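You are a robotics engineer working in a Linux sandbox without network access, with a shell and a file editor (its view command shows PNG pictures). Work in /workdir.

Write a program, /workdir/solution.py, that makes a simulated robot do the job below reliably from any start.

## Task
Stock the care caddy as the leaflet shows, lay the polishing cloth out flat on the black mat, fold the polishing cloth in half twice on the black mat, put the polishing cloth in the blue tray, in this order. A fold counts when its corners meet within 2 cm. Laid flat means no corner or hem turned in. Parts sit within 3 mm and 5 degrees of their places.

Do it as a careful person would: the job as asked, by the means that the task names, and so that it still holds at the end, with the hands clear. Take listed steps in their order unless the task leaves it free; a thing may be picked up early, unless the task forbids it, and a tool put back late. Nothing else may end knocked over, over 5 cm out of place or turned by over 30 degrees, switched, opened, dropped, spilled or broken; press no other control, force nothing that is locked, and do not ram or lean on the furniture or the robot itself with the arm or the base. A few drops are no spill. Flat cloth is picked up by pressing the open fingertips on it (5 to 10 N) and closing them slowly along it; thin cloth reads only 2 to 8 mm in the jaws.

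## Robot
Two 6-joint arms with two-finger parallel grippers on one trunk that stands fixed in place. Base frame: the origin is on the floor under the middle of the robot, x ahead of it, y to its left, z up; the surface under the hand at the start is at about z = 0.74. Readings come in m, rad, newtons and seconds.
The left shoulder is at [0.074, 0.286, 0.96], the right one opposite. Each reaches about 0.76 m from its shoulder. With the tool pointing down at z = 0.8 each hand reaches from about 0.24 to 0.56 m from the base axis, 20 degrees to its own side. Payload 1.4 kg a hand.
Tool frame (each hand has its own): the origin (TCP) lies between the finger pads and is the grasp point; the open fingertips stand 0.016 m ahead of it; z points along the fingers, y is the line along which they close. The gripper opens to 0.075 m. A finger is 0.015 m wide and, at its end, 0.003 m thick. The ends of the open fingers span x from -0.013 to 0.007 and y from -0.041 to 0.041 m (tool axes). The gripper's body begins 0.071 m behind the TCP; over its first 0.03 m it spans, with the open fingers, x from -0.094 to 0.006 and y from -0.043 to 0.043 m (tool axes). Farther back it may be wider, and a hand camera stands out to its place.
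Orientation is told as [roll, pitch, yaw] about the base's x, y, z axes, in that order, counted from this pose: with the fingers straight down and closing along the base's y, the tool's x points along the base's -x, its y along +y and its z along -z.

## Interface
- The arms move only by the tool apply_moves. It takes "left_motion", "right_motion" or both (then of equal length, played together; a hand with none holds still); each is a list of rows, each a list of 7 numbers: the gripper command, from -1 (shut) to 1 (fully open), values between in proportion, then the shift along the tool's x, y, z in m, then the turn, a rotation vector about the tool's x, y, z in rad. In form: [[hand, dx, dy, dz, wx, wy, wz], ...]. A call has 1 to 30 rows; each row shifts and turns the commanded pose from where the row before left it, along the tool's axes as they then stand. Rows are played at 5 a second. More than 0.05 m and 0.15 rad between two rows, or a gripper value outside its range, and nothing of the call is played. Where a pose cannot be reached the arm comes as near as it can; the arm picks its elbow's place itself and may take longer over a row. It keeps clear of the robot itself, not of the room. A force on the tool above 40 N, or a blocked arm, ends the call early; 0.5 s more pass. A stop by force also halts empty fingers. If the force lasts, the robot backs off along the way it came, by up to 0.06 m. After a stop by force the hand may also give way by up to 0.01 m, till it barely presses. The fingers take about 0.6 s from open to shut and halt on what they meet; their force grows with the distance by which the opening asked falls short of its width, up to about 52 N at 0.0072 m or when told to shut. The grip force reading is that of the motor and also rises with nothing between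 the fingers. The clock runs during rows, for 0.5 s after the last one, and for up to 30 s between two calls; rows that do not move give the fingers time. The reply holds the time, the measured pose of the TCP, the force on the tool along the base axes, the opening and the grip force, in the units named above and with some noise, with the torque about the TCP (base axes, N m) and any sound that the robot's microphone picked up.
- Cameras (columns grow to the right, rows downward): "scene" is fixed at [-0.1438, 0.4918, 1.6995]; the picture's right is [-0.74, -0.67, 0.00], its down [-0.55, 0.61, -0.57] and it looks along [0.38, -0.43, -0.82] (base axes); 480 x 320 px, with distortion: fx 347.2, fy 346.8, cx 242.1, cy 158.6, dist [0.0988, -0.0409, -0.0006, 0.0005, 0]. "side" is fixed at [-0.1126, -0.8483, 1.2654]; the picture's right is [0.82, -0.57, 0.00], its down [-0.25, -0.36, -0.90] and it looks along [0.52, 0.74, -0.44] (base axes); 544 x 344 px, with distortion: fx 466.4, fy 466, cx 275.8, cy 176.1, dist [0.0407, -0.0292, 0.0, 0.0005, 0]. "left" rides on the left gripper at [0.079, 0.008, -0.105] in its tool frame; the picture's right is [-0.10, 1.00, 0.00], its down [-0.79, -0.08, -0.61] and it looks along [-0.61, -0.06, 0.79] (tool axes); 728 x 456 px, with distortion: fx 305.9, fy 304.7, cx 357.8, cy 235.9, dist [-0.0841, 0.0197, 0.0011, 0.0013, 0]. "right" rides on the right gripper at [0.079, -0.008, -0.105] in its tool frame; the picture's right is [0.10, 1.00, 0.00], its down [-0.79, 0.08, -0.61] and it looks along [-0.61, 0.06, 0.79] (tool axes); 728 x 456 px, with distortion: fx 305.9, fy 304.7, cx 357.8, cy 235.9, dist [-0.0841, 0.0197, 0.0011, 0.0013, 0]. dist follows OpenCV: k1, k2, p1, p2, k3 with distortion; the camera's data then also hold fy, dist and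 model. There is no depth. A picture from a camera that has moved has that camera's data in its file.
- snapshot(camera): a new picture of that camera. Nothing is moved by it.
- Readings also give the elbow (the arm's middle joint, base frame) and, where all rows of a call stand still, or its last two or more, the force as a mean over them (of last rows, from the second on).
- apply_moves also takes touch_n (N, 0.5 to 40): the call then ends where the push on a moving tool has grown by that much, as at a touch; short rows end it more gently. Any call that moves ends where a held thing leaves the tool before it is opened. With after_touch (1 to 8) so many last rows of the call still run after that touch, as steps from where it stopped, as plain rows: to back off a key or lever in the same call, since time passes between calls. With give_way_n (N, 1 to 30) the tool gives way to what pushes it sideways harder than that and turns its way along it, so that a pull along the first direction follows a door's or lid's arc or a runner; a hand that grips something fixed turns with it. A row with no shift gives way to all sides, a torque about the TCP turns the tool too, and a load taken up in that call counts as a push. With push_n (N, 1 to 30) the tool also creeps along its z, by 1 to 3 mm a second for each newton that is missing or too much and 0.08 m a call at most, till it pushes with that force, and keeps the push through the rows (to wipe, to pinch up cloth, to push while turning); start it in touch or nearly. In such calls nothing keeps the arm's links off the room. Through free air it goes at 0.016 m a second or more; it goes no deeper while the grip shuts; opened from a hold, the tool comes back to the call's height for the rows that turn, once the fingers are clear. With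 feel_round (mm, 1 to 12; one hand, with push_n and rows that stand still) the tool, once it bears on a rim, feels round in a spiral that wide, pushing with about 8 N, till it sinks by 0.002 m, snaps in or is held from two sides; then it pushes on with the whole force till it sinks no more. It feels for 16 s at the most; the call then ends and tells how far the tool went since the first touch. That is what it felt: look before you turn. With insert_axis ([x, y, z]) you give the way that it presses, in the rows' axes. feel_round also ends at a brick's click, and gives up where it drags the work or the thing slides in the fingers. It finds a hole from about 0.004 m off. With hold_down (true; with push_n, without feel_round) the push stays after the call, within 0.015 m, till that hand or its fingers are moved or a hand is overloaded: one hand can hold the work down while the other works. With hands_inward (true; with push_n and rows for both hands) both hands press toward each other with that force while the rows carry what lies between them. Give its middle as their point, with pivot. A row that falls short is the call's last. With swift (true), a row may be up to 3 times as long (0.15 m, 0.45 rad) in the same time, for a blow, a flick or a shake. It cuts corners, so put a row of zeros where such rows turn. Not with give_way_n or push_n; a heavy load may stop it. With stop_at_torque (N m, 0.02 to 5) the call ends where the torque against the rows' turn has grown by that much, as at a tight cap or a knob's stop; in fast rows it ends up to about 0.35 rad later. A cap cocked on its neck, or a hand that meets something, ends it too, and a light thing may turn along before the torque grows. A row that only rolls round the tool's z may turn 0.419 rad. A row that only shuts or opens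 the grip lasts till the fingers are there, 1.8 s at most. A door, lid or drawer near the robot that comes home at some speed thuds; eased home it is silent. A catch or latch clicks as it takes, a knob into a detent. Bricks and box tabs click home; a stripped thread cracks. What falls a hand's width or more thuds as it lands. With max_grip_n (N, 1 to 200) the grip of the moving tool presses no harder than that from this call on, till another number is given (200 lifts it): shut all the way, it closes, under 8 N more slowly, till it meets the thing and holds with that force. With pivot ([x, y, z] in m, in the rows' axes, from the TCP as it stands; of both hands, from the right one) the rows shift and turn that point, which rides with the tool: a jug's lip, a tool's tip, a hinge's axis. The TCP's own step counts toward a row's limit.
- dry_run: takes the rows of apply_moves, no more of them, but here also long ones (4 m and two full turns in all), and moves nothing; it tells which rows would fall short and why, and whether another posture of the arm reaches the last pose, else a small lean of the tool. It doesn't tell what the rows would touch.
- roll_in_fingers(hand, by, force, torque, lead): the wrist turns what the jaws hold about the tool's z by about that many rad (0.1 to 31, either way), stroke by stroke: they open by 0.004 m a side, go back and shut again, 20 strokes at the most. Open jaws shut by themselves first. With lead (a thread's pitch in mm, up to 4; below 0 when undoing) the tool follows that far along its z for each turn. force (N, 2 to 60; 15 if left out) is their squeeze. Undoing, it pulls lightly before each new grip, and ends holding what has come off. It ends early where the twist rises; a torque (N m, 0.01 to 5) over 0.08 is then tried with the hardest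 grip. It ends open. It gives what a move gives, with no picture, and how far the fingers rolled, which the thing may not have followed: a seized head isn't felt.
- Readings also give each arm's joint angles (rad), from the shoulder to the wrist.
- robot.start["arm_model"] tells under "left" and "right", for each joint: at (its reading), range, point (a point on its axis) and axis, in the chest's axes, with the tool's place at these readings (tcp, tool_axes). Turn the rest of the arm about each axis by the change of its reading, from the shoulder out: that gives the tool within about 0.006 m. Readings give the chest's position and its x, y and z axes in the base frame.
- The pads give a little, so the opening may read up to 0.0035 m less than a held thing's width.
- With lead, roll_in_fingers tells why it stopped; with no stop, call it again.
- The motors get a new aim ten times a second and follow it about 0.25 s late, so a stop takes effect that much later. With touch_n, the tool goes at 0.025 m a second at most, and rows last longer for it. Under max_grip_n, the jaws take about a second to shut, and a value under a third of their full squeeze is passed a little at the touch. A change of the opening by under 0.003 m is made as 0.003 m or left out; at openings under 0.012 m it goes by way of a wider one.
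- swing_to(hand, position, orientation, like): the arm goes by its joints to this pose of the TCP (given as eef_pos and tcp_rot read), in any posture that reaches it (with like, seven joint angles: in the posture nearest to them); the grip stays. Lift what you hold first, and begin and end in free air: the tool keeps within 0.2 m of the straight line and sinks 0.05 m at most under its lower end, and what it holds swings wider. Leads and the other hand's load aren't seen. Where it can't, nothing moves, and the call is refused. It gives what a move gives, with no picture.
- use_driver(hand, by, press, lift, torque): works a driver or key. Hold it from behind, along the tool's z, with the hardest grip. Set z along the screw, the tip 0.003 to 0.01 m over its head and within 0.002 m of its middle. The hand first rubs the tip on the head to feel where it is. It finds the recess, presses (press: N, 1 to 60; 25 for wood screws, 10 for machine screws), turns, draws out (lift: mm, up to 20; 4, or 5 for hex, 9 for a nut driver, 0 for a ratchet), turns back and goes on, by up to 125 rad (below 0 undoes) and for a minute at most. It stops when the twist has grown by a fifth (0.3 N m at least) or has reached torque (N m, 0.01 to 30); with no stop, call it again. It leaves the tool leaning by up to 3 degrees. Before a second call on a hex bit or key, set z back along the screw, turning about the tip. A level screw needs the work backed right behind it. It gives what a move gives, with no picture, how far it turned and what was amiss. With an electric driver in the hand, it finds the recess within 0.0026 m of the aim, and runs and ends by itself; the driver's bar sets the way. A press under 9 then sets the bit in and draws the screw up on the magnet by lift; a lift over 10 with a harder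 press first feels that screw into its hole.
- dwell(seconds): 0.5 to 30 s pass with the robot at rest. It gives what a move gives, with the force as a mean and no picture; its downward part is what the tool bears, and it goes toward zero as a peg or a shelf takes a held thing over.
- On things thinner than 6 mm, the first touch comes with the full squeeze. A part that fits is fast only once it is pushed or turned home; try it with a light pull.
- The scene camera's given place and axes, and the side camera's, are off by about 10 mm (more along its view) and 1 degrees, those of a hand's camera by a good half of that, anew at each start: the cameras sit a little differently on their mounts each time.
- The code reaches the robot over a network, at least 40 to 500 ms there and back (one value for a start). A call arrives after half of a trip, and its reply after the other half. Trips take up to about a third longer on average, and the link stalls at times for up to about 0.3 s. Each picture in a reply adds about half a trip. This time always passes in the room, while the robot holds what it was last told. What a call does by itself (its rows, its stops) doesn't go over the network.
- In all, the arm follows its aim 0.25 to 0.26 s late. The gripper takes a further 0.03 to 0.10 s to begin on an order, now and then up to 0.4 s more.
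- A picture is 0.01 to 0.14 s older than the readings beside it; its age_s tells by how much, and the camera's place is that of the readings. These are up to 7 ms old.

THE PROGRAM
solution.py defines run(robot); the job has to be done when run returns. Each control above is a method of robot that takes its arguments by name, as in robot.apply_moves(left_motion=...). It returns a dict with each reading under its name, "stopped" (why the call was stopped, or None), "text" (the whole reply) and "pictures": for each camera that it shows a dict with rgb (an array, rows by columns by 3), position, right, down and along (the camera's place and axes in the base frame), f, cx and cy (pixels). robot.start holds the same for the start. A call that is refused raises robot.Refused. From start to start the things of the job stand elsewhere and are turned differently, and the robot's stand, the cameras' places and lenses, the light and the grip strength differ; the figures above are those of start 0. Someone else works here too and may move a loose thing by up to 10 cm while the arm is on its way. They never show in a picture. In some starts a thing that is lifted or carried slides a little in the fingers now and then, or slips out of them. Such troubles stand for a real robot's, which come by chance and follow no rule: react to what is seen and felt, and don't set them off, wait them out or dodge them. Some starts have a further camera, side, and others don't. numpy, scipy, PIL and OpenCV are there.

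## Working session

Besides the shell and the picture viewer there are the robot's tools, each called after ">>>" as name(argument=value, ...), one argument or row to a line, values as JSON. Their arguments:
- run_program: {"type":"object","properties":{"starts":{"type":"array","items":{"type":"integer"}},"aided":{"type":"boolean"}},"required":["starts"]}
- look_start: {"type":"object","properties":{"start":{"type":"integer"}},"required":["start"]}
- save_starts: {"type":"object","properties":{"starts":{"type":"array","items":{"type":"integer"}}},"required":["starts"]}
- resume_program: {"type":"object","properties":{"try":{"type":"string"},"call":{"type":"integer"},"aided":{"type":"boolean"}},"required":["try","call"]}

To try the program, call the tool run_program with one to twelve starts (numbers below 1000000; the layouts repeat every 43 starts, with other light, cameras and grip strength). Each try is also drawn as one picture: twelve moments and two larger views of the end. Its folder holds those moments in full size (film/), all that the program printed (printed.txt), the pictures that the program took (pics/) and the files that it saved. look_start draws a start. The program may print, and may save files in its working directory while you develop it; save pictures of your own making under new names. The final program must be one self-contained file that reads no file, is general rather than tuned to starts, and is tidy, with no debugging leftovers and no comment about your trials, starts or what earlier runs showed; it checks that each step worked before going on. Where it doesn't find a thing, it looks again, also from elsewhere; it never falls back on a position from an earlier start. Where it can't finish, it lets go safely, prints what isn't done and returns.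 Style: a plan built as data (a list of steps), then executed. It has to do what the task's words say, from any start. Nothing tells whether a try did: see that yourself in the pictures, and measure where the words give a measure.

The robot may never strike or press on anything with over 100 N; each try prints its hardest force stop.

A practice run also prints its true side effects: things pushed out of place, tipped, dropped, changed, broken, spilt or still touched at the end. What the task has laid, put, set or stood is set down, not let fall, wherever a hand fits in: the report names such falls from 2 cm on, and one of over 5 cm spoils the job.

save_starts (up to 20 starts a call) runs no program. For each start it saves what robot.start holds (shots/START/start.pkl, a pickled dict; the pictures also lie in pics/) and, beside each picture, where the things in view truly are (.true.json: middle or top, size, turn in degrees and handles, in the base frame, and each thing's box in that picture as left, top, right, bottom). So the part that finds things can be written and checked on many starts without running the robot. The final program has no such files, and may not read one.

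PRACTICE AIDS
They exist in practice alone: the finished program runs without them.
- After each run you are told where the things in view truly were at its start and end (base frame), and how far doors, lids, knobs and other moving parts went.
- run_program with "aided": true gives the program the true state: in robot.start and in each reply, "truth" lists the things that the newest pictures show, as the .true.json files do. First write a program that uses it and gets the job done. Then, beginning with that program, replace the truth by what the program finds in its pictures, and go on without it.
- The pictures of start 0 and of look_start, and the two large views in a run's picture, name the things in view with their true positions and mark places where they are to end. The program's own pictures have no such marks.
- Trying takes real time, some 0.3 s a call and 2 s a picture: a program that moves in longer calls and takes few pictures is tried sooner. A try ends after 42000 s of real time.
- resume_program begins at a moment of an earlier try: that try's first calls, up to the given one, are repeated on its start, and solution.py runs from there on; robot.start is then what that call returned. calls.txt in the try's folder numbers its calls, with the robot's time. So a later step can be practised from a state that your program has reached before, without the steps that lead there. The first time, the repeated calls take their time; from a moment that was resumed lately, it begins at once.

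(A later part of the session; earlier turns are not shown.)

```bash
cd /workdir && cat dev/x_a.py && cat dev/x_dev.py && cat dev/resume.txt | tail -20
```

```text
def far1(h, dy=0, W=48, out=6, F=7.0, ll=25, ly=-90, keep=1.0, lift=40, hold=False):
    cell, quad, R = h.cell, h.quad, math.radians; W, out, dy = W/1000, out/1000, dy/1000
    ahead, left = level(quad.yaw), level(quad.yaw + math.pi/2)
    far = at_height(quad.corners[1:3].mean(axis=0), MAT_Z) + dy*left
    axes = tool_axes(quad.yaw + R(ly), R(ll)); way = -axes[:, 1]
    h.hover({'left': with_tips_at(far + (W/2 - out)*way, axes)}, W, 0.09)
    tag('st aim'); cloth = h.close_up('left', far, 0.2); tag('do')
    off = cloth.outline[cloth.free] - far; sel = (np.abs(off @ left) < 0.045) & (np.abs(off @ ahead) < 0.04)
    far = far + np.median(off[sel] @ ahead)*ahead; say('   edge', I(np.median(off[sel] @ ahead)), 'ends', I([(off @ left).min(), (off @ left).max()]))
    pose = with_tips_at(far + (W/2 - out)*way, axes)
    h.press({'left': pose}, F); stage(h, ['left'], 'pressed')
    g0 = h.hands['left'].goal
    cell.rig.play({'left': [(shifted(g0, keep*(W - w)/2*way), grip_for(w)) for w in np.linspace(W, 0.006, 7)[1:]] + [(shifted(g0, keep*W/2*way), -1.0)]})
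    cell.move({'left': raised(shifted(pose, keep*W/2*way), lift/1000)}, {'left': -1.0}, speed=0.1, persist=True); stage(h, ['left'], 'lifted')
    if not hold:
        cell.move({'left': raised(shifted(pose, keep*W/2*way), 0.008)}, speed=0.1, persist=True)
        cell.set_grips({'left': grip_for(0.06)}, 3); h.lift_off(['left'])
def sweep(h, ll=30, W=46, out=5, F=7.0, keep=1.0, bias=0.035):
    cell, quad, R = h.cell, h.quad, math.radians; W, out = W/1000, out/1000
    ahead, left = level(quad.yaw), level(quad.yaw + math.pi/2)
    far = at_height(quad.corners[1:3].mean(axis=0), MAT_Z)
    h.hover({'left': with_tips_at(far - 0.03*ahead, rolled(tool_axes(quad.yaw), -left, R(ll)))}, W, 0.11)
    tag('st measure'); new = h.edge_middle('left', far, -ahead); say('   middle', I(new - far)); far = new
    axes = tool_axes(quad.yaw - math.pi/2, R(ll))
    cell.travel({'left': cell.above('left', with_tips_at(far - (W/2 - out)*ahead, axes), 0.06)}, rest=1)
    tag('st aim'); cloth = h.close_up('left', far, 0.2); tag('do')
    off = cloth.outline[cloth.free] - far; sel = (np.abs(off @ left) < 0.03) & (np.abs(off @ ahead) < 0.04)
    far = far + np.median(off[sel] @ ahead)*ahead; say('   edge', I(np.median(off[sel] @ ahead)), 'ends', I([(off @ left).min(), (off @ left).max()]))
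    pose = with_tips_at(far - (W/2 - out)*ahead, axes)
    h.press({'left': with_tips_at(tips_of(pose), rot(bias*left) @ axes)}, F)
    g0 = h.hands['left'].goal
    cell.rig.play({'left': [(shifted(g0, -keep*(W - w)/2*ahead), grip_for(w)) for w in np.linspace(W, 0.006, 7)[1:]] + [(shifted(g0, -keep*W/2*ahead), -1.0)]})
    cell.move({'left': raised(shifted(pose, -(keep*W/2 - 0.01)*ahead), 0.015)}, {'left': -1.0}, speed=0.1, persist=True); stage(h, ['left'], 'lifted')
    h.mem = {}; checkpoint(cell, h); say('CK'); return axes
def nearp(h, ry=10, rl=32, W=38, inset=17):
    cell, quad, R = h.cell, h.quad, math.radians; W, inset = W/1000, inset/1000
    ahead = level(quad.yaw); near = at_height(quad.corners[[0, 3]].mean(axis=0), MAT_Z); axes = tool_axes(quad.yaw + R(ry), R(rl))
    cell.move({'right': [with_tips_at(near + inset*ahead + d, axes) for d in ([0, -0.14, 0.14], [0, 0, 0.065])]}, {'right': grip_for(W)}, rest=1, by_joints=True)
    tag('st near'); new = h.edge_middle('right', near, ahead); say('   middle', I(new - near)); tag('do')
    h.pinch({'right': with_tips_at(new + inset*ahead, axes)}, W, 7.0, 0.018); stage(h, ['right'], 'pinched')
    return axes
def lay2(h, back=0.19, end=0.16, rolls=(0.3, 0.3), apartness=0.0, stops=(3,)):
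    cell = h.cell; P = {s: cell.pose(s) for s in SIDES}; T = {s: tips_of(P[s]) for s in SIDES}; Y = level(math.pi/2)
    T['left'] = T['left'] + apartness*level(0.0); say('   hands', I(T['left'] - T['right']))
    ye = h.middle[1] + end; dy = ye - T['right'][1]; ways = {}
    for s, roll in zip(SIDES, rolls):
        st = [(at_height(T[s], MAT_Z + z), 0) for z in (0.07, 0.13, 0.175)]
        st += [(at_height(T[s] + (dy - min(b, back))*Y, MAT_Z + z), r*roll/0.7) for b, z, r in h.LAYING]
        ways[s] = [with_tips_at(p, rolled(P[s][:3, :3], -Y, r)) for p, r in st]
        ways[s] = [p if (n := cell.leaning(s, tips_of(p), p[:3, :3], width=0.01)) is None else n for p in ways[s]]
        say('   ', s, [None if p is None else round(math.degrees(gap(p, P[s])[1])) for p in ways[s]])
    for a, b in itertools.pairwise([0, *stops, 9]): h.carry({s: w[a:b] for s, w in ways.items()}); stage(h, ['right'], f'lay{b}')
    h.let_slip(SIDES, Y)

def f1r(h, spare=5, xe=0.47, rolls=(0.2, 0.4, 0.4, 0.35, 0.3, 0.2), back=0.195):
    cell, quad = h.cell, h.quad; knob(SPARE=-spare/1000)
    def tracks(side, hem):
        sign = h.hands[side].sign; inward = level(quad.yaw - sign*math.pi/2); point = at_height(hem + h.HEM_INSET*inward, MAT_Z)
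        end = np.array([xe, h.best_place()[1] + sign*(apart(point, quad.middle) + 0.005), MAT_Z])
        stations = [(point + rise*UP, quad.yaw, 0.0) for rise in (0.07, 0.13, 0.18)] + [(end + [-min(b, back), 0, rise], 0.0, r) for (b, rise, _), r in zip(h.LAYING, rolls)]
        out = []
        for askew, lean in itertools.product((0.0, 0.2, 0.4), (0.15, 0.27, 0.0)):
            turn = -sign*(math.pi/2 - askew); first = with_tips_at(point, tool_axes(quad.yaw + turn, lean))
            if cell.room_at(side, first, h.HEM_WIDTH) > 0.002:
                poses = [cell.leaning(side, spot, rolled(tool_axes(yaw + turn, lean), level(math.pi), roll), width=0.01) for spot, yaw, roll in stations]
                if not any(pose is None for pose in poses): out.append(Track(side, Grasp(point, inward), 3*askew + abs(lean - 0.15), [first] + poses))
        return out
    team = h.pick(h.teams({side: tracks(side, quad.corners[h.HEMS[side]].mean(axis=0)) for side in SIDES}, 8))
    say('   z', *[I([p[0, 2]/10 for p in t.poses]) for t in team])
    h.pinch_hems(team)
    spare = (apart(*[cell.tips(side) for side in SIDES]) - apart(*[track.grasp.point for track in team]))/2
    h.carry({track.side: [shifted(pose, -spare*track.grasp.inward) for pose in track.poses[1:]] for track in team})
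    h.let_slip(SIDES, level(0.0))
def farp(h, W=38, inset=16, roll=48):
    cell, quad, R = h.cell, h.quad, math.radians; W, inset = W/1000, inset/1000
    ahead, left = level(quad.yaw), level(quad.yaw + math.pi/2); far = at_height(quad.corners[1:3].mean(axis=0), MAT_Z)
    lean = h.on_table('left', far - inset*ahead, [quad.yaw], W)[0]; axes = tool_axes(quad.yaw, lean)
    h.hover({'left': with_tips_at(far - 0.03*ahead, axes)}, W, 0.11)
    new = h.edge_middle('left', far, -ahead); say('   middle', I(new - far), 'lean', round(math.degrees(lean)))
    h.pinch({'left': with_tips_at(new - inset*ahead, axes)}, W, 7.0, 0.018); stage(h, ['left'], 'far')
    cell.move({'left': with_tips_at(cell.tips('left'), rolled(tool_axes(quad.yaw), -left, R(roll)))}, speed=0.1, rest=1)
    h.mem = {}; checkpoint(cell, h); say('CK')
def strip(h, rl=25, W=38, depth=11, F=7.0):
    cell, quad, R = h.cell, h.quad, math.radians; W = W/1000
    ahead = level(quad.yaw); near = at_height(quad.corners[[0, 3]].mean(axis=0), MAT_Z); axes = tool_axes(quad.yaw, R(rl))
    cell.move({'right': [with_tips_at(near + d, axes) for d in ([0, -0.14, 0.14], [0, 0, 0.07])]}, {'right': grip_for(W)}, rest=1, by_joints=True)
    tag('st near'); new = h.edge_middle('right', near, ahead); say('   middle', I(new - near)); tag('do')
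    pose = with_tips_at(new + depth/1000*ahead, axes); hand = h.hands['right']
    h.press({'right': pose}, F); stage(h, ['right'], 'pressed')
    cell.rig.play({'right': [(hand.goal, g) for g in [grip_for(w) for w in np.linspace(W, 0.006, 5)] + [-1.0]]})
    cell.move({'right': raised(pose, 0.02)}, {'right': -1.0}, speed=0.12, persist=True); stage(h, ['right'], 'pinched')
def ruck(h, side='right', W=46, inset=8, high=70, on=15, low=22, op=40):
    cell, quad = h.cell, h.quad; W = W/1000
    ahead = level(quad.yaw); near = at_height(quad.corners[[0, 3]].mean(axis=0), MAT_Z); axes = tool_axes(quad.yaw, h.on_table(side, near + 0.01*ahead, [quad.yaw], W)[0])
    h.hover({side: with_tips_at(near + 0.015*ahead, axes)}, W, 0.11)
    near = h.edge_middle(side, near, ahead); p = near + inset/1000*ahead
    h.pinch({side: with_tips_at(p, axes)}, W, 7.0, 0.02)
    cell.move({side: with_tips_at(p + high/1000*UP + on/1000*ahead, axes)}, speed=0.1, rest=1, persist=True); stage(h, [side], 'high')
    cell.move({side: with_tips_at(p + low/1000*UP, axes)}, speed=0.1, rest=1, persist=True)
    cell.set_grips({side: grip_for(op/1000)}, 3); h.lift_off([side]); stage(h, [side], 'left')
    h.mem = dict(near=near); checkpoint(cell, h); say('CK')
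def onruck(h, side='right', at=75, W=55, hold=True):
    cell, quad = h.cell, h.quad; W = W/1000; ahead, left = level(quad.yaw), level(quad.yaw + math.pi/2)
    p = h.mem['near'] + at/1000*ahead; axes = tool_axes(quad.yaw, h.on_table(side, p, [quad.yaw], W)[0])
    h.hover({side: with_tips_at(p - 0.02*ahead, axes)}, W, 0.11)
    tag('st ruck'); cloth = h.close_up(side, p, 0.2); off = cloth.outline[cloth.free] - p; band = np.abs(off @ ahead) < 0.025; a = off[band] @ left
    ends = np.median(a[a > 0]), np.median(a[a < 0]); say('   ends', I(ends)); p = p + np.mean(ends)*left
    h.pinch({side: with_tips_at(p, axes)}, W, 7.0, 0.04); stage(h, [side], 'pinched')
def lay1(h, side='right', back=0.19, end=0.13, roll=0.6, stops=(3, 6)):
    cell = h.cell; P = cell.pose(side); T = tips_of(P); Y = level(math.pi/2); dy = h.middle[1] + end - T[1]
    st = [(at_height(T, MAT_Z + z), 0) for z in (0.07, 0.13, 0.165)] + [(at_height(T + (dy - min(b, back))*Y, MAT_Z + min(z*0.93, 0.165)), r*roll/0.7) for b, z, r in h.LAYING]
    way = [cell.leaning(side, p, rolled(P[:3, :3], -Y, r), width=0.01) for p, r in st]
    for a, b in itertools.pairwise([0, *stops, 9]): h.carry({side: way[a:b]}); stage(h, [side], f'lay{b}')
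    h.let_slip([side], Y)
HEEL = np.array([0.007, 0, 0.016])
def farstrip(h, lean=28, W=38, depth=5, F=7.0, roll=48, after=8):
    cell, quad, R = h.cell, h.quad, math.radians; W = W/1000; hand = h.hands['left']
    ahead, left = level(quad.yaw), level(quad.yaw + math.pi/2); far = at_height(quad.corners[1:3].mean(axis=0), MAT_Z); axes = tool_axes(quad.yaw, R(lean))
    def heel(p): return frame(axes, p - axes @ HEEL)
    cell.travel({'left': heel(far - 0.04*ahead + 0.09*UP), 'right': cell.home('right')}, {'left': W}, rest=1)
    new = h.edge_middle('left', far, -ahead); say('   middle', I(new - far)); far = new
    cell.move({'left': [heel(far + 0.008*ahead + z*UP) for z in (0.03, 0.008)]}, speed=0.12, rest=1)
    cell.rig.play({'left': [(hand.goal, hand.grip)]*4}, push_n=2.0)
    tag('st touched'); view = cell.look('left'); tag('do'); at = apply(cell.pose('left'), HEEL)
    cloth = Footprint([view], at, 0.06, at[2] + 0.0012, step=0.0005); off = cloth.outline[cloth.free] - at; sel = (np.abs(off @ left) < 0.035) & (np.abs(off @ ahead) < 0.035)
    slope, x = np.polyfit(off[sel] @ left, off[sel] @ ahead, 1); say('   touch', I(at - far), 'edge', I(x), 'slope', round(slope, 3), 'F', hand.force)
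    far = far + ((at - far) @ ahead + x)*ahead; far[2] = at[2]
    pose = heel(far - depth/1000*ahead)
    cell.move({'left': heel(at + 0.008*UP)}, speed=0.1)
    h.press({'left': pose}, F); stage(h, ['left'], 'pressed'); say('   at', I(apply(cell.pose('left'), HEEL) - far))
    cell.rig.play({'left': [(hand.goal, g) for g in [grip_for(w) for w in np.linspace(W, 0.006, 5)] + [-1.0]]})
    cell.move({'left': raised(pose, 0.018)}, {'left': -1.0}, speed=0.12, persist=True); stage(h, ['left'], 'far')
    cell.move({'left': with_tips_at(cell.tips('left'), rolled(tool_axes(quad.yaw, R(after)), -left, R(roll)))}, speed=0.1, rest=1)
    h.mem = {}; checkpoint(cell, h); say('CK')

I = lambda v: str((np.array(v)*1000).round().astype(int).tolist()).replace(' ', '')
def corners(): return np.array(TR()['own_corners'])
def label(g):
    if not isinstance(g, Grasp) or not TR(): return g if not isinstance(g, Grasp) else '?'
    d = np.linalg.norm((corners() - g.tip)[:, :2], axis=1); return f"{np.argmin(d)}{'' if np.sort(d)[1] > 0.035 else '+'}" if d.min() < 0.022 else '-'
def short_trace(): return ' | '.join(l.strip()[-70:] for l in traceback.format_exc().splitlines() if ('File' in l and 'solution' in l) or 'Error' in l)[-500:]
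def state(h, t):
    if h.quad is None: return
    k = corners(); D = np.linalg.norm(k[:, None]-k[None], axis=2); f, q = h.seen, h.quad; more = ''
    if f.area > 0.06 or t[0] != 'S':
        ids = [int(np.argmin(np.linalg.norm(k-p, axis=1))) for p in q.corners]
        more = f"sides {I(q.sides)} fill {q.fill:.3f} dent {I(q.dent)} yaw {math.degrees(q.yaw):.0f} "
        if t[0] == 'S': more += f"off {I((q.middle-h.best_place())[:2])} miss {I(q.missing)} blunt {I(q.blunt)} true {I([(k[i]-p)@w for i, p, w in zip(ids, q.corners, q.inwards)])} z {I(k[ids, 2]-0.744)}"
        else: more += f"box {I(q.box)} mat {int(h.on_mat())} " + (f"at {I(k - np.r_[k.mean(0)[:2], MAT_Z])} MAX {D.max()*1000:.0f} xy {np.linalg.norm((k[:, None]-k[None])[..., :2], axis=2).max()*1000:.0f}" if D.max() < 0.12 else "MEET " + str({f'{i}{j}': int(D[i, j]*1000) for i in range(4) for j in range(i) if D[i, j] < 0.12}).replace(' ', '').replace("'", '') + f" z {I(k[:, 2] - MAT_Z)} xy {I((k - q.middle)[:, :2])}")
        if t[0] == 'T': more += f" tray {I(np.abs(h.in_tray_axes(f.outline)).max(0))} mid {I(h.in_tray_axes(f.middle))} top {TR()['top_z']}"
    say('STATE', t, f"open {TR()['lies_open']} area {f.area:.4f}", more); checkpoint(h.cell, h)
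def checkpoint(c, h=None):
    os.makedirs('ck', exist_ok=True)
    st = {k: v for k, v in c.rig.robot.start.items() if k != 'pictures'}
    if not os.path.exists('ck/start.pkl'): pickle.dump(dict(st, pictures={s: c.rig.robot.start['pictures'][s] for s in SIDES}), open('ck/start.pkl', 'wb'))
    more = dict(things={n: (type(t).__name__, t.__dict__) for n, t in c.room.things.items()}, tray=c.tray.place, caddy=c.caddy.place)
    if h is not None and hasattr(h, 'mem'): more['h'] = dict(mem=h.mem); more['quad'] = {k: v for k, v in h.quad.__dict__.items() if isinstance(v, (np.ndarray, float, int, list))}
    k = _STATE['stocking']; more['loose'] = [p.name for p in k.loose]; more['poses'] = {p.name: v for p, v in k.poses.items()}
    pickle.dump(dict(hands={s: {k: v for k, v in h.__dict__.items() if k != 'arm'} for s, h in c.hands.items()}, errors={s: a.errors for s, a in c.arms.items()},
                     sightings=pickle.dumps([]), mat=c.mat.place, truth=dict(_STATE['truth']), calls=_STATE['calls'], **more), open(f"ck/{_STATE['calls']}.pkl", 'wb'))
def parts_by_truth(c):
    for p in PARTS:
        if TR(p.name): c.room.things[p.name] = p.post(standing(at_height(TR(p.name)['centre'], TR(p.name)['foot_top_z'][0])))
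_KINDS = {'lay the': 'S', 'find the polishing': 'S', 'fold the polishing cloth in half again': 'G', 'fold the': 'F', 'put the': 'T'}
def kind(step): return next((v for k, v in _KINDS.items() if step.name.startswith(k)), None)
def begin(step):
    _STATE['n'] = _STATE.get('n', -1) + (kind(step) is not None); _STATE['label'] = f"{kind(step)}{_STATE['n']}" if kind(step) else ''
    tag(('over ' if step.name.startswith('find the pol') else 'do ') + _STATE['label'] if kind(step) else 'survey' if step.name.startswith('find') else 'stock')
def tag(t): _STATE['tag'] = 'over ' + _STATE['label'] if t == 'over' else t
def after(step):
    if kind(step) and TR(): state(_STATE['cloth'], _STATE['label'])
    elif not kind(step) and _STATE['cell'].caddy is not None: checkpoint(_STATE['cell'])
_WORDS = next((l.split()[1:] for l in open('/workdir/dev/resume.txt') if l.strip() and l.split()[0] == os.path.basename(os.getcwd())[:3]), [])
def first_step(plan):
    c, h, k = _STATE['cell'], plan[6].actions[0][1].__self__, plan[1].put_down.__self__; _STATE.update(cloth=h, stocking=k)
    if _WORDS == ['cloth']:
        tag('survey'); c.survey(); parts_by_truth(c); return 6
    if not _WORDS: return 0
    d = pickle.load(open(f'/workdir/runs/{_WORDS[0]}/ck/{_WORDS[1]}.pkl', 'rb'))
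    for s in SIDES: 'probe' in _WORDS[2] or c.hands[s].__dict__.update(d['hands'][s]); c.arms[s].errors = d['errors'][s]
    c.mat, c.tray, c.caddy = Mat(d['mat']), Tray(d['tray']), Caddy(d['caddy']); _STATE['truth'] = d['truth']; _STATE['calls'] = d['calls']
    for n, (cls, x) in d['things'].items(): t = globals()[cls].__new__(globals()[cls]); t.__dict__.update(x); c.room.things[n] = t
    h.__dict__.update(d.get('h', {}))
    if 'quad' in d: h.quad = Quad.__new__(Quad); h.quad.__dict__.update(d['quad'])
    if 'loose' in d: k.loose = [p for p in PARTS if p.name in d['loose']]; k.poses = {p: d['poses'][p.name] for p in PARTS if p.name in d['poses']}
    def look(t='S'): _STATE['label'] = t + 'r'; tag('over'); h.find_in_tray() if t == 'T' else h.find(); state(h, t + 'r'); tag('do')
    def upto(n): del plan[n:]
    for n in ' '.join(_WORDS[2:]).split(';'):
        try: result = eval(n, dict(globals(), c=c, h=h, k=k, look=look, plan=plan, upto=upto))
        except Exception: say('ERROR', short_trace()); result = None; break
    return result if type(result) is int else len(plan)
def probe(h, places):
    c = h.cell; x, y, _ = h.middle
    c.travel({side: c.stance(side, [max(x - 0.06, 0.27), y + hand.sign * 0.21, 1.06], -hand.sign * 0.9) for side, hand in h.hands.items()}, dict.fromkeys(SIDES, OPEN_WIDTH), rest=1)
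    class Done(Exception): pass
    def stop(poses, *a): raise Done(str({s: (round(math.degrees(heading(p[:3, 1]))) - 90, round(math.degrees(math.acos(-p[2, 2])))) for s, p in poses.items()}))
    h.hover = stop
    for dx, dy, yaw in places:
        q = h.quad = Quad.__new__(Quad); q.yaw = math.radians(yaw); q.middle = h.best_place() + [dx, dy, 0.003]
        q.corners = q.middle + 0.2 * level(q.yaw + np.radians([-135, -45, 45, 135]))
        try: h.fold_once()
        except Done as e: say('ok', dx, dy, yaw, e)
        except Hindered as e: say('no', dx, dy, yaw)
STOPS, BESIDE, SHRINK, SHORT, WATCH, DEEP, ROLL, MODE = [], 0.024, 0.012, 0.047, True, 0.022, 0.35, 'D'
def nearest_truth(p):
    if not TR(): return ''
    d = p - corners(); return [I(x) for x in d[np.argsort(np.linalg.norm(d, axis=1))[:2]]]
def release(h, ahead, inward):
    cell, hand = h.cell, h.hands['left']
    if MODE == 'A': return h.let_slip(['left'], inward)
    y = cell.pose('left')[:3, 1]
    cell.rig.play({'left': [(shifted(hand.goal, -w/2*y), grip_for(w)) for w in (0.012, 0.025, 0.038, 0.05, 0.05)]}) and cell.set_grips({'left': grip_for(0.05)}, 3)
    stage(h, ['left'], 'opened')
    if MODE == 'D': cell.shift({'left': WIPE[1]*inward - WIPE[0]*ahead}, speed=0.06); stage(h, ['left'], 'wiped')
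    h.lift_off(['left'])
def again(h):
    m = h.mem; h.finish(m['hinge'], 0.014*UP*HIGH - (BESIDE + SHRINK)*m['ahead'] - SHORT*m['inward'], m['axes'], m['ahead'], m['inward'], m['lean'])
SPARE, XE = 0.005, 0.335
HIGH, LAST, LEANS, INSET, UNDER, STROKE, BACK, WIPE = 1.0, 125, 0.9, 0.024, 0.032, 1.0, 0.016, (0.038, 0.055)
def stage(h, sides, name):
    if not TR() or not WATCH or (WATCH is not True and name not in WATCH): return
    t = _STATE.get('tag'); tag('st ' + name); [h.cell.look(s) for s in sides[:1]]; tag(t); k = corners(); o = np.mean([h.cell.tips(s) for s in sides], axis=0)
    say('   ST', name, *[f'{i}:' + I(k[i] - at_height(o, MAT_Z)) for i in range(4)], 'z', I(o[2] - MAT_Z), 'w', I([h.hands[s].width*10 for s in sides]), 'top', I(TR()['top_z'] - MAT_Z), 'F', h.hands[sides[0]].force.round(0))
def knob(**k): globals().update(k)
_run = run
def run(robot):
    robot = Spy(robot)
    if len(_WORDS) > 1: robot.start = pickle.load(open(f'/workdir/runs/{_WORDS[0]}/ck/start.pkl', 'rb'))
    try: _run(robot)
    except Exception: say('CRASH', short_trace())
    say('END')
139 135_start5 155 look('F');knob(BESIDE=0.048,SHRINK=0.008,KEEP=1.0,HUMP_TO=0.024,DEEP=0.023,CLEAR=0.002,SHORT=0.028);h.fold_again();look('G')
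140 135_start5 155 look('F');rockhump(h,'left');rockhump(h,'right',F=18.0)
141 135_start5 155 look('F');arch2(h);look('G')
142 135_start5 155 look('F');lift2(h);look('G')
143 135_start5 155 look('F');lift2(h);look('G')
144 135_start5 155 look('F');h.fold_again();look('G');h.put_away();look('T')
145 135_start5 155 look('F');h.fold_again();look('G');h.put_away();look('T')
146 135_start5 155 look('F');h.fold_again();look('G');h.put_away();look('T')
147 146_start5 175 again(h);look('G');h.put_away();look('T')
148 146_start5 175 again(h);look('G');h.put_away();look('T')
149 146_start5 175 again(h);look('G')
150 cloth
151 cloth
152 118_start5 123 look();knob(SPARE=0.005);h.fold_once();look('F');far1(h);look('F');far1(h,dy=50);look('F');far1(h,dy=-40,out=-3,W=40);look('F')
153 118_start5 123 look();knob(WATCH=False);h.fold_once();knob(WATCH=True);look('F');sweep(h);nearp(h);checkpoint(c,h);lay2(h,stops=(3,6));look('G')
154 153_start5 146 look('F');sweep(h,ll=35);nearp(h);checkpoint(c,h);lay2(h,stops=(3,6));look('G')
155 153_start5 146 look('F');sweep(h,ll=32);nearp(h);checkpoint(c,h);lay2(h,stops=(3,6));look('G')
156 118_start5 123 look();f1r(h);look('F');farp(h);strip(h);checkpoint(c,h);lay2(h,stops=(3,),rolls=(0,0),end=0.14);look('G')
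157 153_start5 146 look('F');ruck(h);onruck(h);lay1(h,roll=0.4);look('G')
158 153_start5 146 look('F');farstrip(h);nearp(h,ry=0,rl=22,inset=10);checkpoint(c,h);lay2(h,stops=(3,),rolls=(0,0.2),end=0.14);look('G')
```

```bash
cd /workdir && cat runs/158_start5/log.txt | cut -c1-260; tail -45 runs/158_start5/calls.log | cut -c1-220
```

```text
[149 t273.8 r8] STATE Fr open 0.52 area 0.0424 sides [146,290,143,290] fill 0.980 dent 1 yaw -0 box [148,292] mat 1 MEET {21:9,30:2} z [7,1,3,9] xy [[53,-148],[63,137],[54,137],[52,-149]]
[151 t280.0 r15]    middle [-1,7,0]
[154 t284.7 r23]    touch [6,3,2] edge -7 slope 0.008 F [-2.3   1.29  1.7 ]
[161 t293.7 r63]    ST pressed 0:[-21,-150,8] 1:[-9,132,1] 2:[-17,133,3] 3:[-22,-151,9] z 5 w [379] top 13 F [-2.  1.  5.]
[161 t293.7 r63]    at [-1,-4,1]
[164 t299.0 r93]    ST far 0:[-5,-142,6] 1:[9,108,1] 2:[2,111,2] 3:[-7,-143,8] z 20 w [20] top 31 F [ 0. -0. -1.]
[165 t302.8 r117] CK
[167 t307.0 r140]    middle [1,8,0]
[177 t321.0 r231]    ST pinched 0:[110,-141,6] 1:[134,93,1] 2:[128,97,2] 3:[111,-139,8] z 18 w [22] top 32 F [ 1.  0. -0.]
[177 t321.0 r231]    hands [128,-4,3]
[177 t321.0 r231]     left [0, 0, 0, 0, 0, 0, 0, 0, 0]
[177 t321.0 r231]     right [0, 0, 0, 6, 11, 11, 10, 8, 7]
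[179 t324.3 r257]    ST lay3 0:[99,-40,35] 1:[121,-22,61] 2:[111,-16,58] 3:[105,-45,45] z 175 w [22] top 185 F [ 0. -0. -1.]
[181 t329.5 r295]    ST lay9 0:[99,-150,5] 1:[112,-116,3] 2:[112,-106,1] 3:[102,-146,6] z 15 w [22] top 27 F [-2. -2.  0.]
[187 t340.4 r343] STATE Gr open 0.29 area 0.0230 sides [151,166,146,145] fill 0.923 dent 6 yaw -15 box [153,163] mat 1 at [[-12,-19,5],[9,12,3],[11,23,1],[-9,-16,7]] MAX 48 xy 48
[187 t340.4 r343] END
147 273.8 go l tips [307,141,317] aim [-2,2,5] F [0.6,0.7,0.6] w 75.0 tilt 119 | r tips [304,-272,319] aim [0,-2,3] F [-0.5,0.0,-1.1] w 75.0 tilt -255 |
150 280.0 go l tips [434,-46,93] aim [-126,188,229] F [-2.0,1.9,0.8] w 37.9 tilt -2 | r tips [270,-483,238] aim [27,199,78] F [1.8,-0.3,-0.5] w 75.0 tilt -4 |
152 283.0 go l tips [477,-37,10] aim [-43,-12,81] F [0.4,-0.2,0.8] w 37.9 tilt 11 | r tips [270,-483,238] aim [1,-2,-1] F [-0.3,0.3,-0.8] w 75.0 tilt -4 |
153 284.7 farstrip l tips [477,-35,4] aim [-1,0,-2] F [-2.3,1.3,1.7] w 37.9 tilt 16 | r tips [270,-484,238] aim [1,-2,-1] F [-0.3,0.1,-0.1] w 75.0 tilt -4 |
155 286.7 go l tips [475,-34,5] aim [3,-2,-9] F [1.1,-1.7,-0.6] w 37.9 tilt 12 | r tips [270,-484,238] aim [1,-2,-1] F [-0.4,0.5,-0.5] w 75.0 tilt -4 |
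156 288.3 go l tips [465,-35,7] aim [12,1,7] F [0.9,-0.4,1.5] w 37.9 tilt 7 | r tips [270,-484,238] aim [1,-2,-1] F [-0.5,-0.2,0.5] w 75.0 tilt -4 |
157 289.4 trim l tips [463,-38,13] aim [-2,5,-13] F [0.3,0.8,-1.1] w 37.9 tilt 15 | r tips [270,-484,238] aim [1,-2,-1] F [-0.2,0.8,0.1] w 75.0 tilt -4 |
158 291.0 go l tips [465,-41,11] aim [1,-2,10] F [0.4,-0.4,0.7] w 37.9 tilt 2 | r tips [270,-484,238] aim [1,-2,-1] F [-0.4,0.4,-0.3] w 75.0 tilt -4 |
159 292.4 go l tips [467,-41,6] aim [-6,4,-8] F [-1.5,0.6,4.4] w 37.9 tilt -4 | r tips [270,-484,238] aim [1,-2,-1] F [0.0,0.9,-0.7] w 75.0 tilt -4 |
160 293.7 go l tips [468,-43,5] aim [-6,8,-20] F [-2.1,1.2,5.2] w 37.9 tilt -6 | r tips [270,-484,238] aim [1,-2,-1] F [-0.1,-0.4,-0.1] w 75.0 tilt -4 |
162 297.7 farstrip l tips [472,-45,5] aim [-10,8,-25] F [-0.8,0.6,4.9] w 2.0 tilt -17 | r tips [270,-484,238] aim [1,-2,-2] F [-0.4,0.6,-0.3] w 75.0 tilt -4 |
163 299.0 go l tips [463,-37,20] aim [-2,1,-40] F [0.0,-0.2,-1.1] w 2.0 tilt 21 | r tips [270,-484,238] aim [1,-2,-2] F [-0.6,0.1,0.2] w 75.0 tilt -4 |
165 302.8 go l tips [461,-38,22] aim [0,-16,7] F [0.2,0.2,0.6] w 2.0 tilt -735 | r tips [270,-484,238] aim [1,-2,-2] F [-0.2,0.2,0.8] w 75.0 tilt -4 |
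166 307.0 go l tips [461,-38,22] aim [-1,4,-9] F [-0.6,0.3,0.1] w 2.0 tilt -734 | r tips [332,-44,63] aim [-59,-423,177] F [-0.9,-1.2,0.2] w 37.9 tilt -4 |
168 309.6 go l tips [461,-38,22] aim [-1,3,-8] F [0.6,0.4,0.5] w 2.0 tilt -734 | r tips [334,-37,7] aim [1,-3,57] F [0.7,-1.1,-0.7] w 37.9 tilt -4 |
169 310.7 trim l tips [461,-38,22] aim [-1,3,-8] F [-0.5,-0.2,0.6] w 2.0 tilt -734 | r tips [332,-38,8] aim [-2,-2,-6] F [1.2,0.1,-1.2] w 37.9 tilt -11 |
170 311.9 trim l tips [461,-38,21] aim [-1,3,-8] F [0.1,-1.3,0.3] w 2.0 tilt -734 | r tips [335,-35,9] aim [-3,-4,1] F [-0.7,-0.9,-0.2] w 37.9 tilt -5 |
171 313.1 trim l tips [461,-38,22] aim [-1,3,-8] F [0.0,-0.9,-0.8] w 2.0 tilt -735 | r tips [333,-38,7] aim [2,5,1] F [-0.4,0.9,0.7] w 37.9 tilt -7 |
172 314.7 go l tips [461,-37,21] aim [-1,3,-8] F [-0.2,-0.3,0.3] w 2.0 tilt -735 | r tips [335,-35,6] aim [-1,-4,4] F [-0.7,-0.7,3.9] w 37.9 tilt 3 |
173 316.1 go l tips [461,-37,21] aim [-1,3,-8] F [0.3,0.3,0.1] w 2.0 tilt -735 | r tips [335,-34,6] aim [-4,-8,-11] F [-1.6,-1.6,9.5] w 37.9 tilt 1 |
174 317.4 go l tips [461,-37,21] aim [-1,3,-8] F [0.6,0.5,0.8] w 2.0 tilt -733 | r tips [336,-33,7] aim [-6,-7,-19] F [-1.1,-0.7,2.4] w 37.9 tilt 6 |
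175 319.8 pinch l tips [461,-37,21] aim [-1,3,-8] F [-0.0,0.1,0.4] w 2.0 tilt -733 | r tips [338,-30,7] aim [-2,-2,-6] F [-0.6,-0.9,1.8] w 2.2 tilt 7 |
176 321.0 go l tips [461,-37,21] aim [-1,3,-8] F [-1.1,-0.1,0.1] w 2.0 tilt -733 | r tips [333,-33,18] aim [4,1,-17] F [0.7,0.2,-0.4] w 2.2 tilt -2 |
178 324.3 go l tips [461,-40,175] aim [-2,6,-162] F [0.2,-0.2,-1.8] w 2.0 tilt -729 | r tips [334,-32,175] aim [-5,-2,-151] F [0.5,-0.2,-1.3] w 2.2 tilt -8 |
180 329.5 go l tips [459,69,15] aim [4,-107,166] F [0.3,0.0,1.5] w 2.0 tilt -724 | r tips [333,72,15] aim [-1,-102,164] F [-1.5,-2.3,0.2] w 2.2 tilt -121 |
182 332.4 set_grips l tips [458,69,14] aim [-2,3,-8] F [-0.1,-0.2,0.5] w 18.1 tilt -729 | r tips [332,74,14] aim [-1,2,-4] F [-0.9,-1.4,0.5] w 17.6 tilt -121 |
183 334.2 go l tips [460,107,13] aim [-4,-33,-7] F [-0.3,-0.1,-0.6] w 18.1 tilt -725 | r tips [331,111,14] aim [-1,-35,-4] F [-0.9,-2.9,-0.5] w 17.6 tilt -118 |
184 335.8 go l tips [455,128,71] aim [10,-18,-53] F [1.3,-1.2,-0.1] w 18.1 tilt -721 | r tips [319,114,69] aim [11,-2,-59] F [-0.1,-0.3,-0.6] w 17.6 tilt -132 |
185 340.4 go l tips [306,140,321] aim [156,-1,-243] F [-0.9,0.0,-2.5] w 74.8 tilt 114 | r tips [304,-274,319] aim [26,384,-235] F [0.0,0.9,-0.8] w 74.8 tilt -246 |
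```

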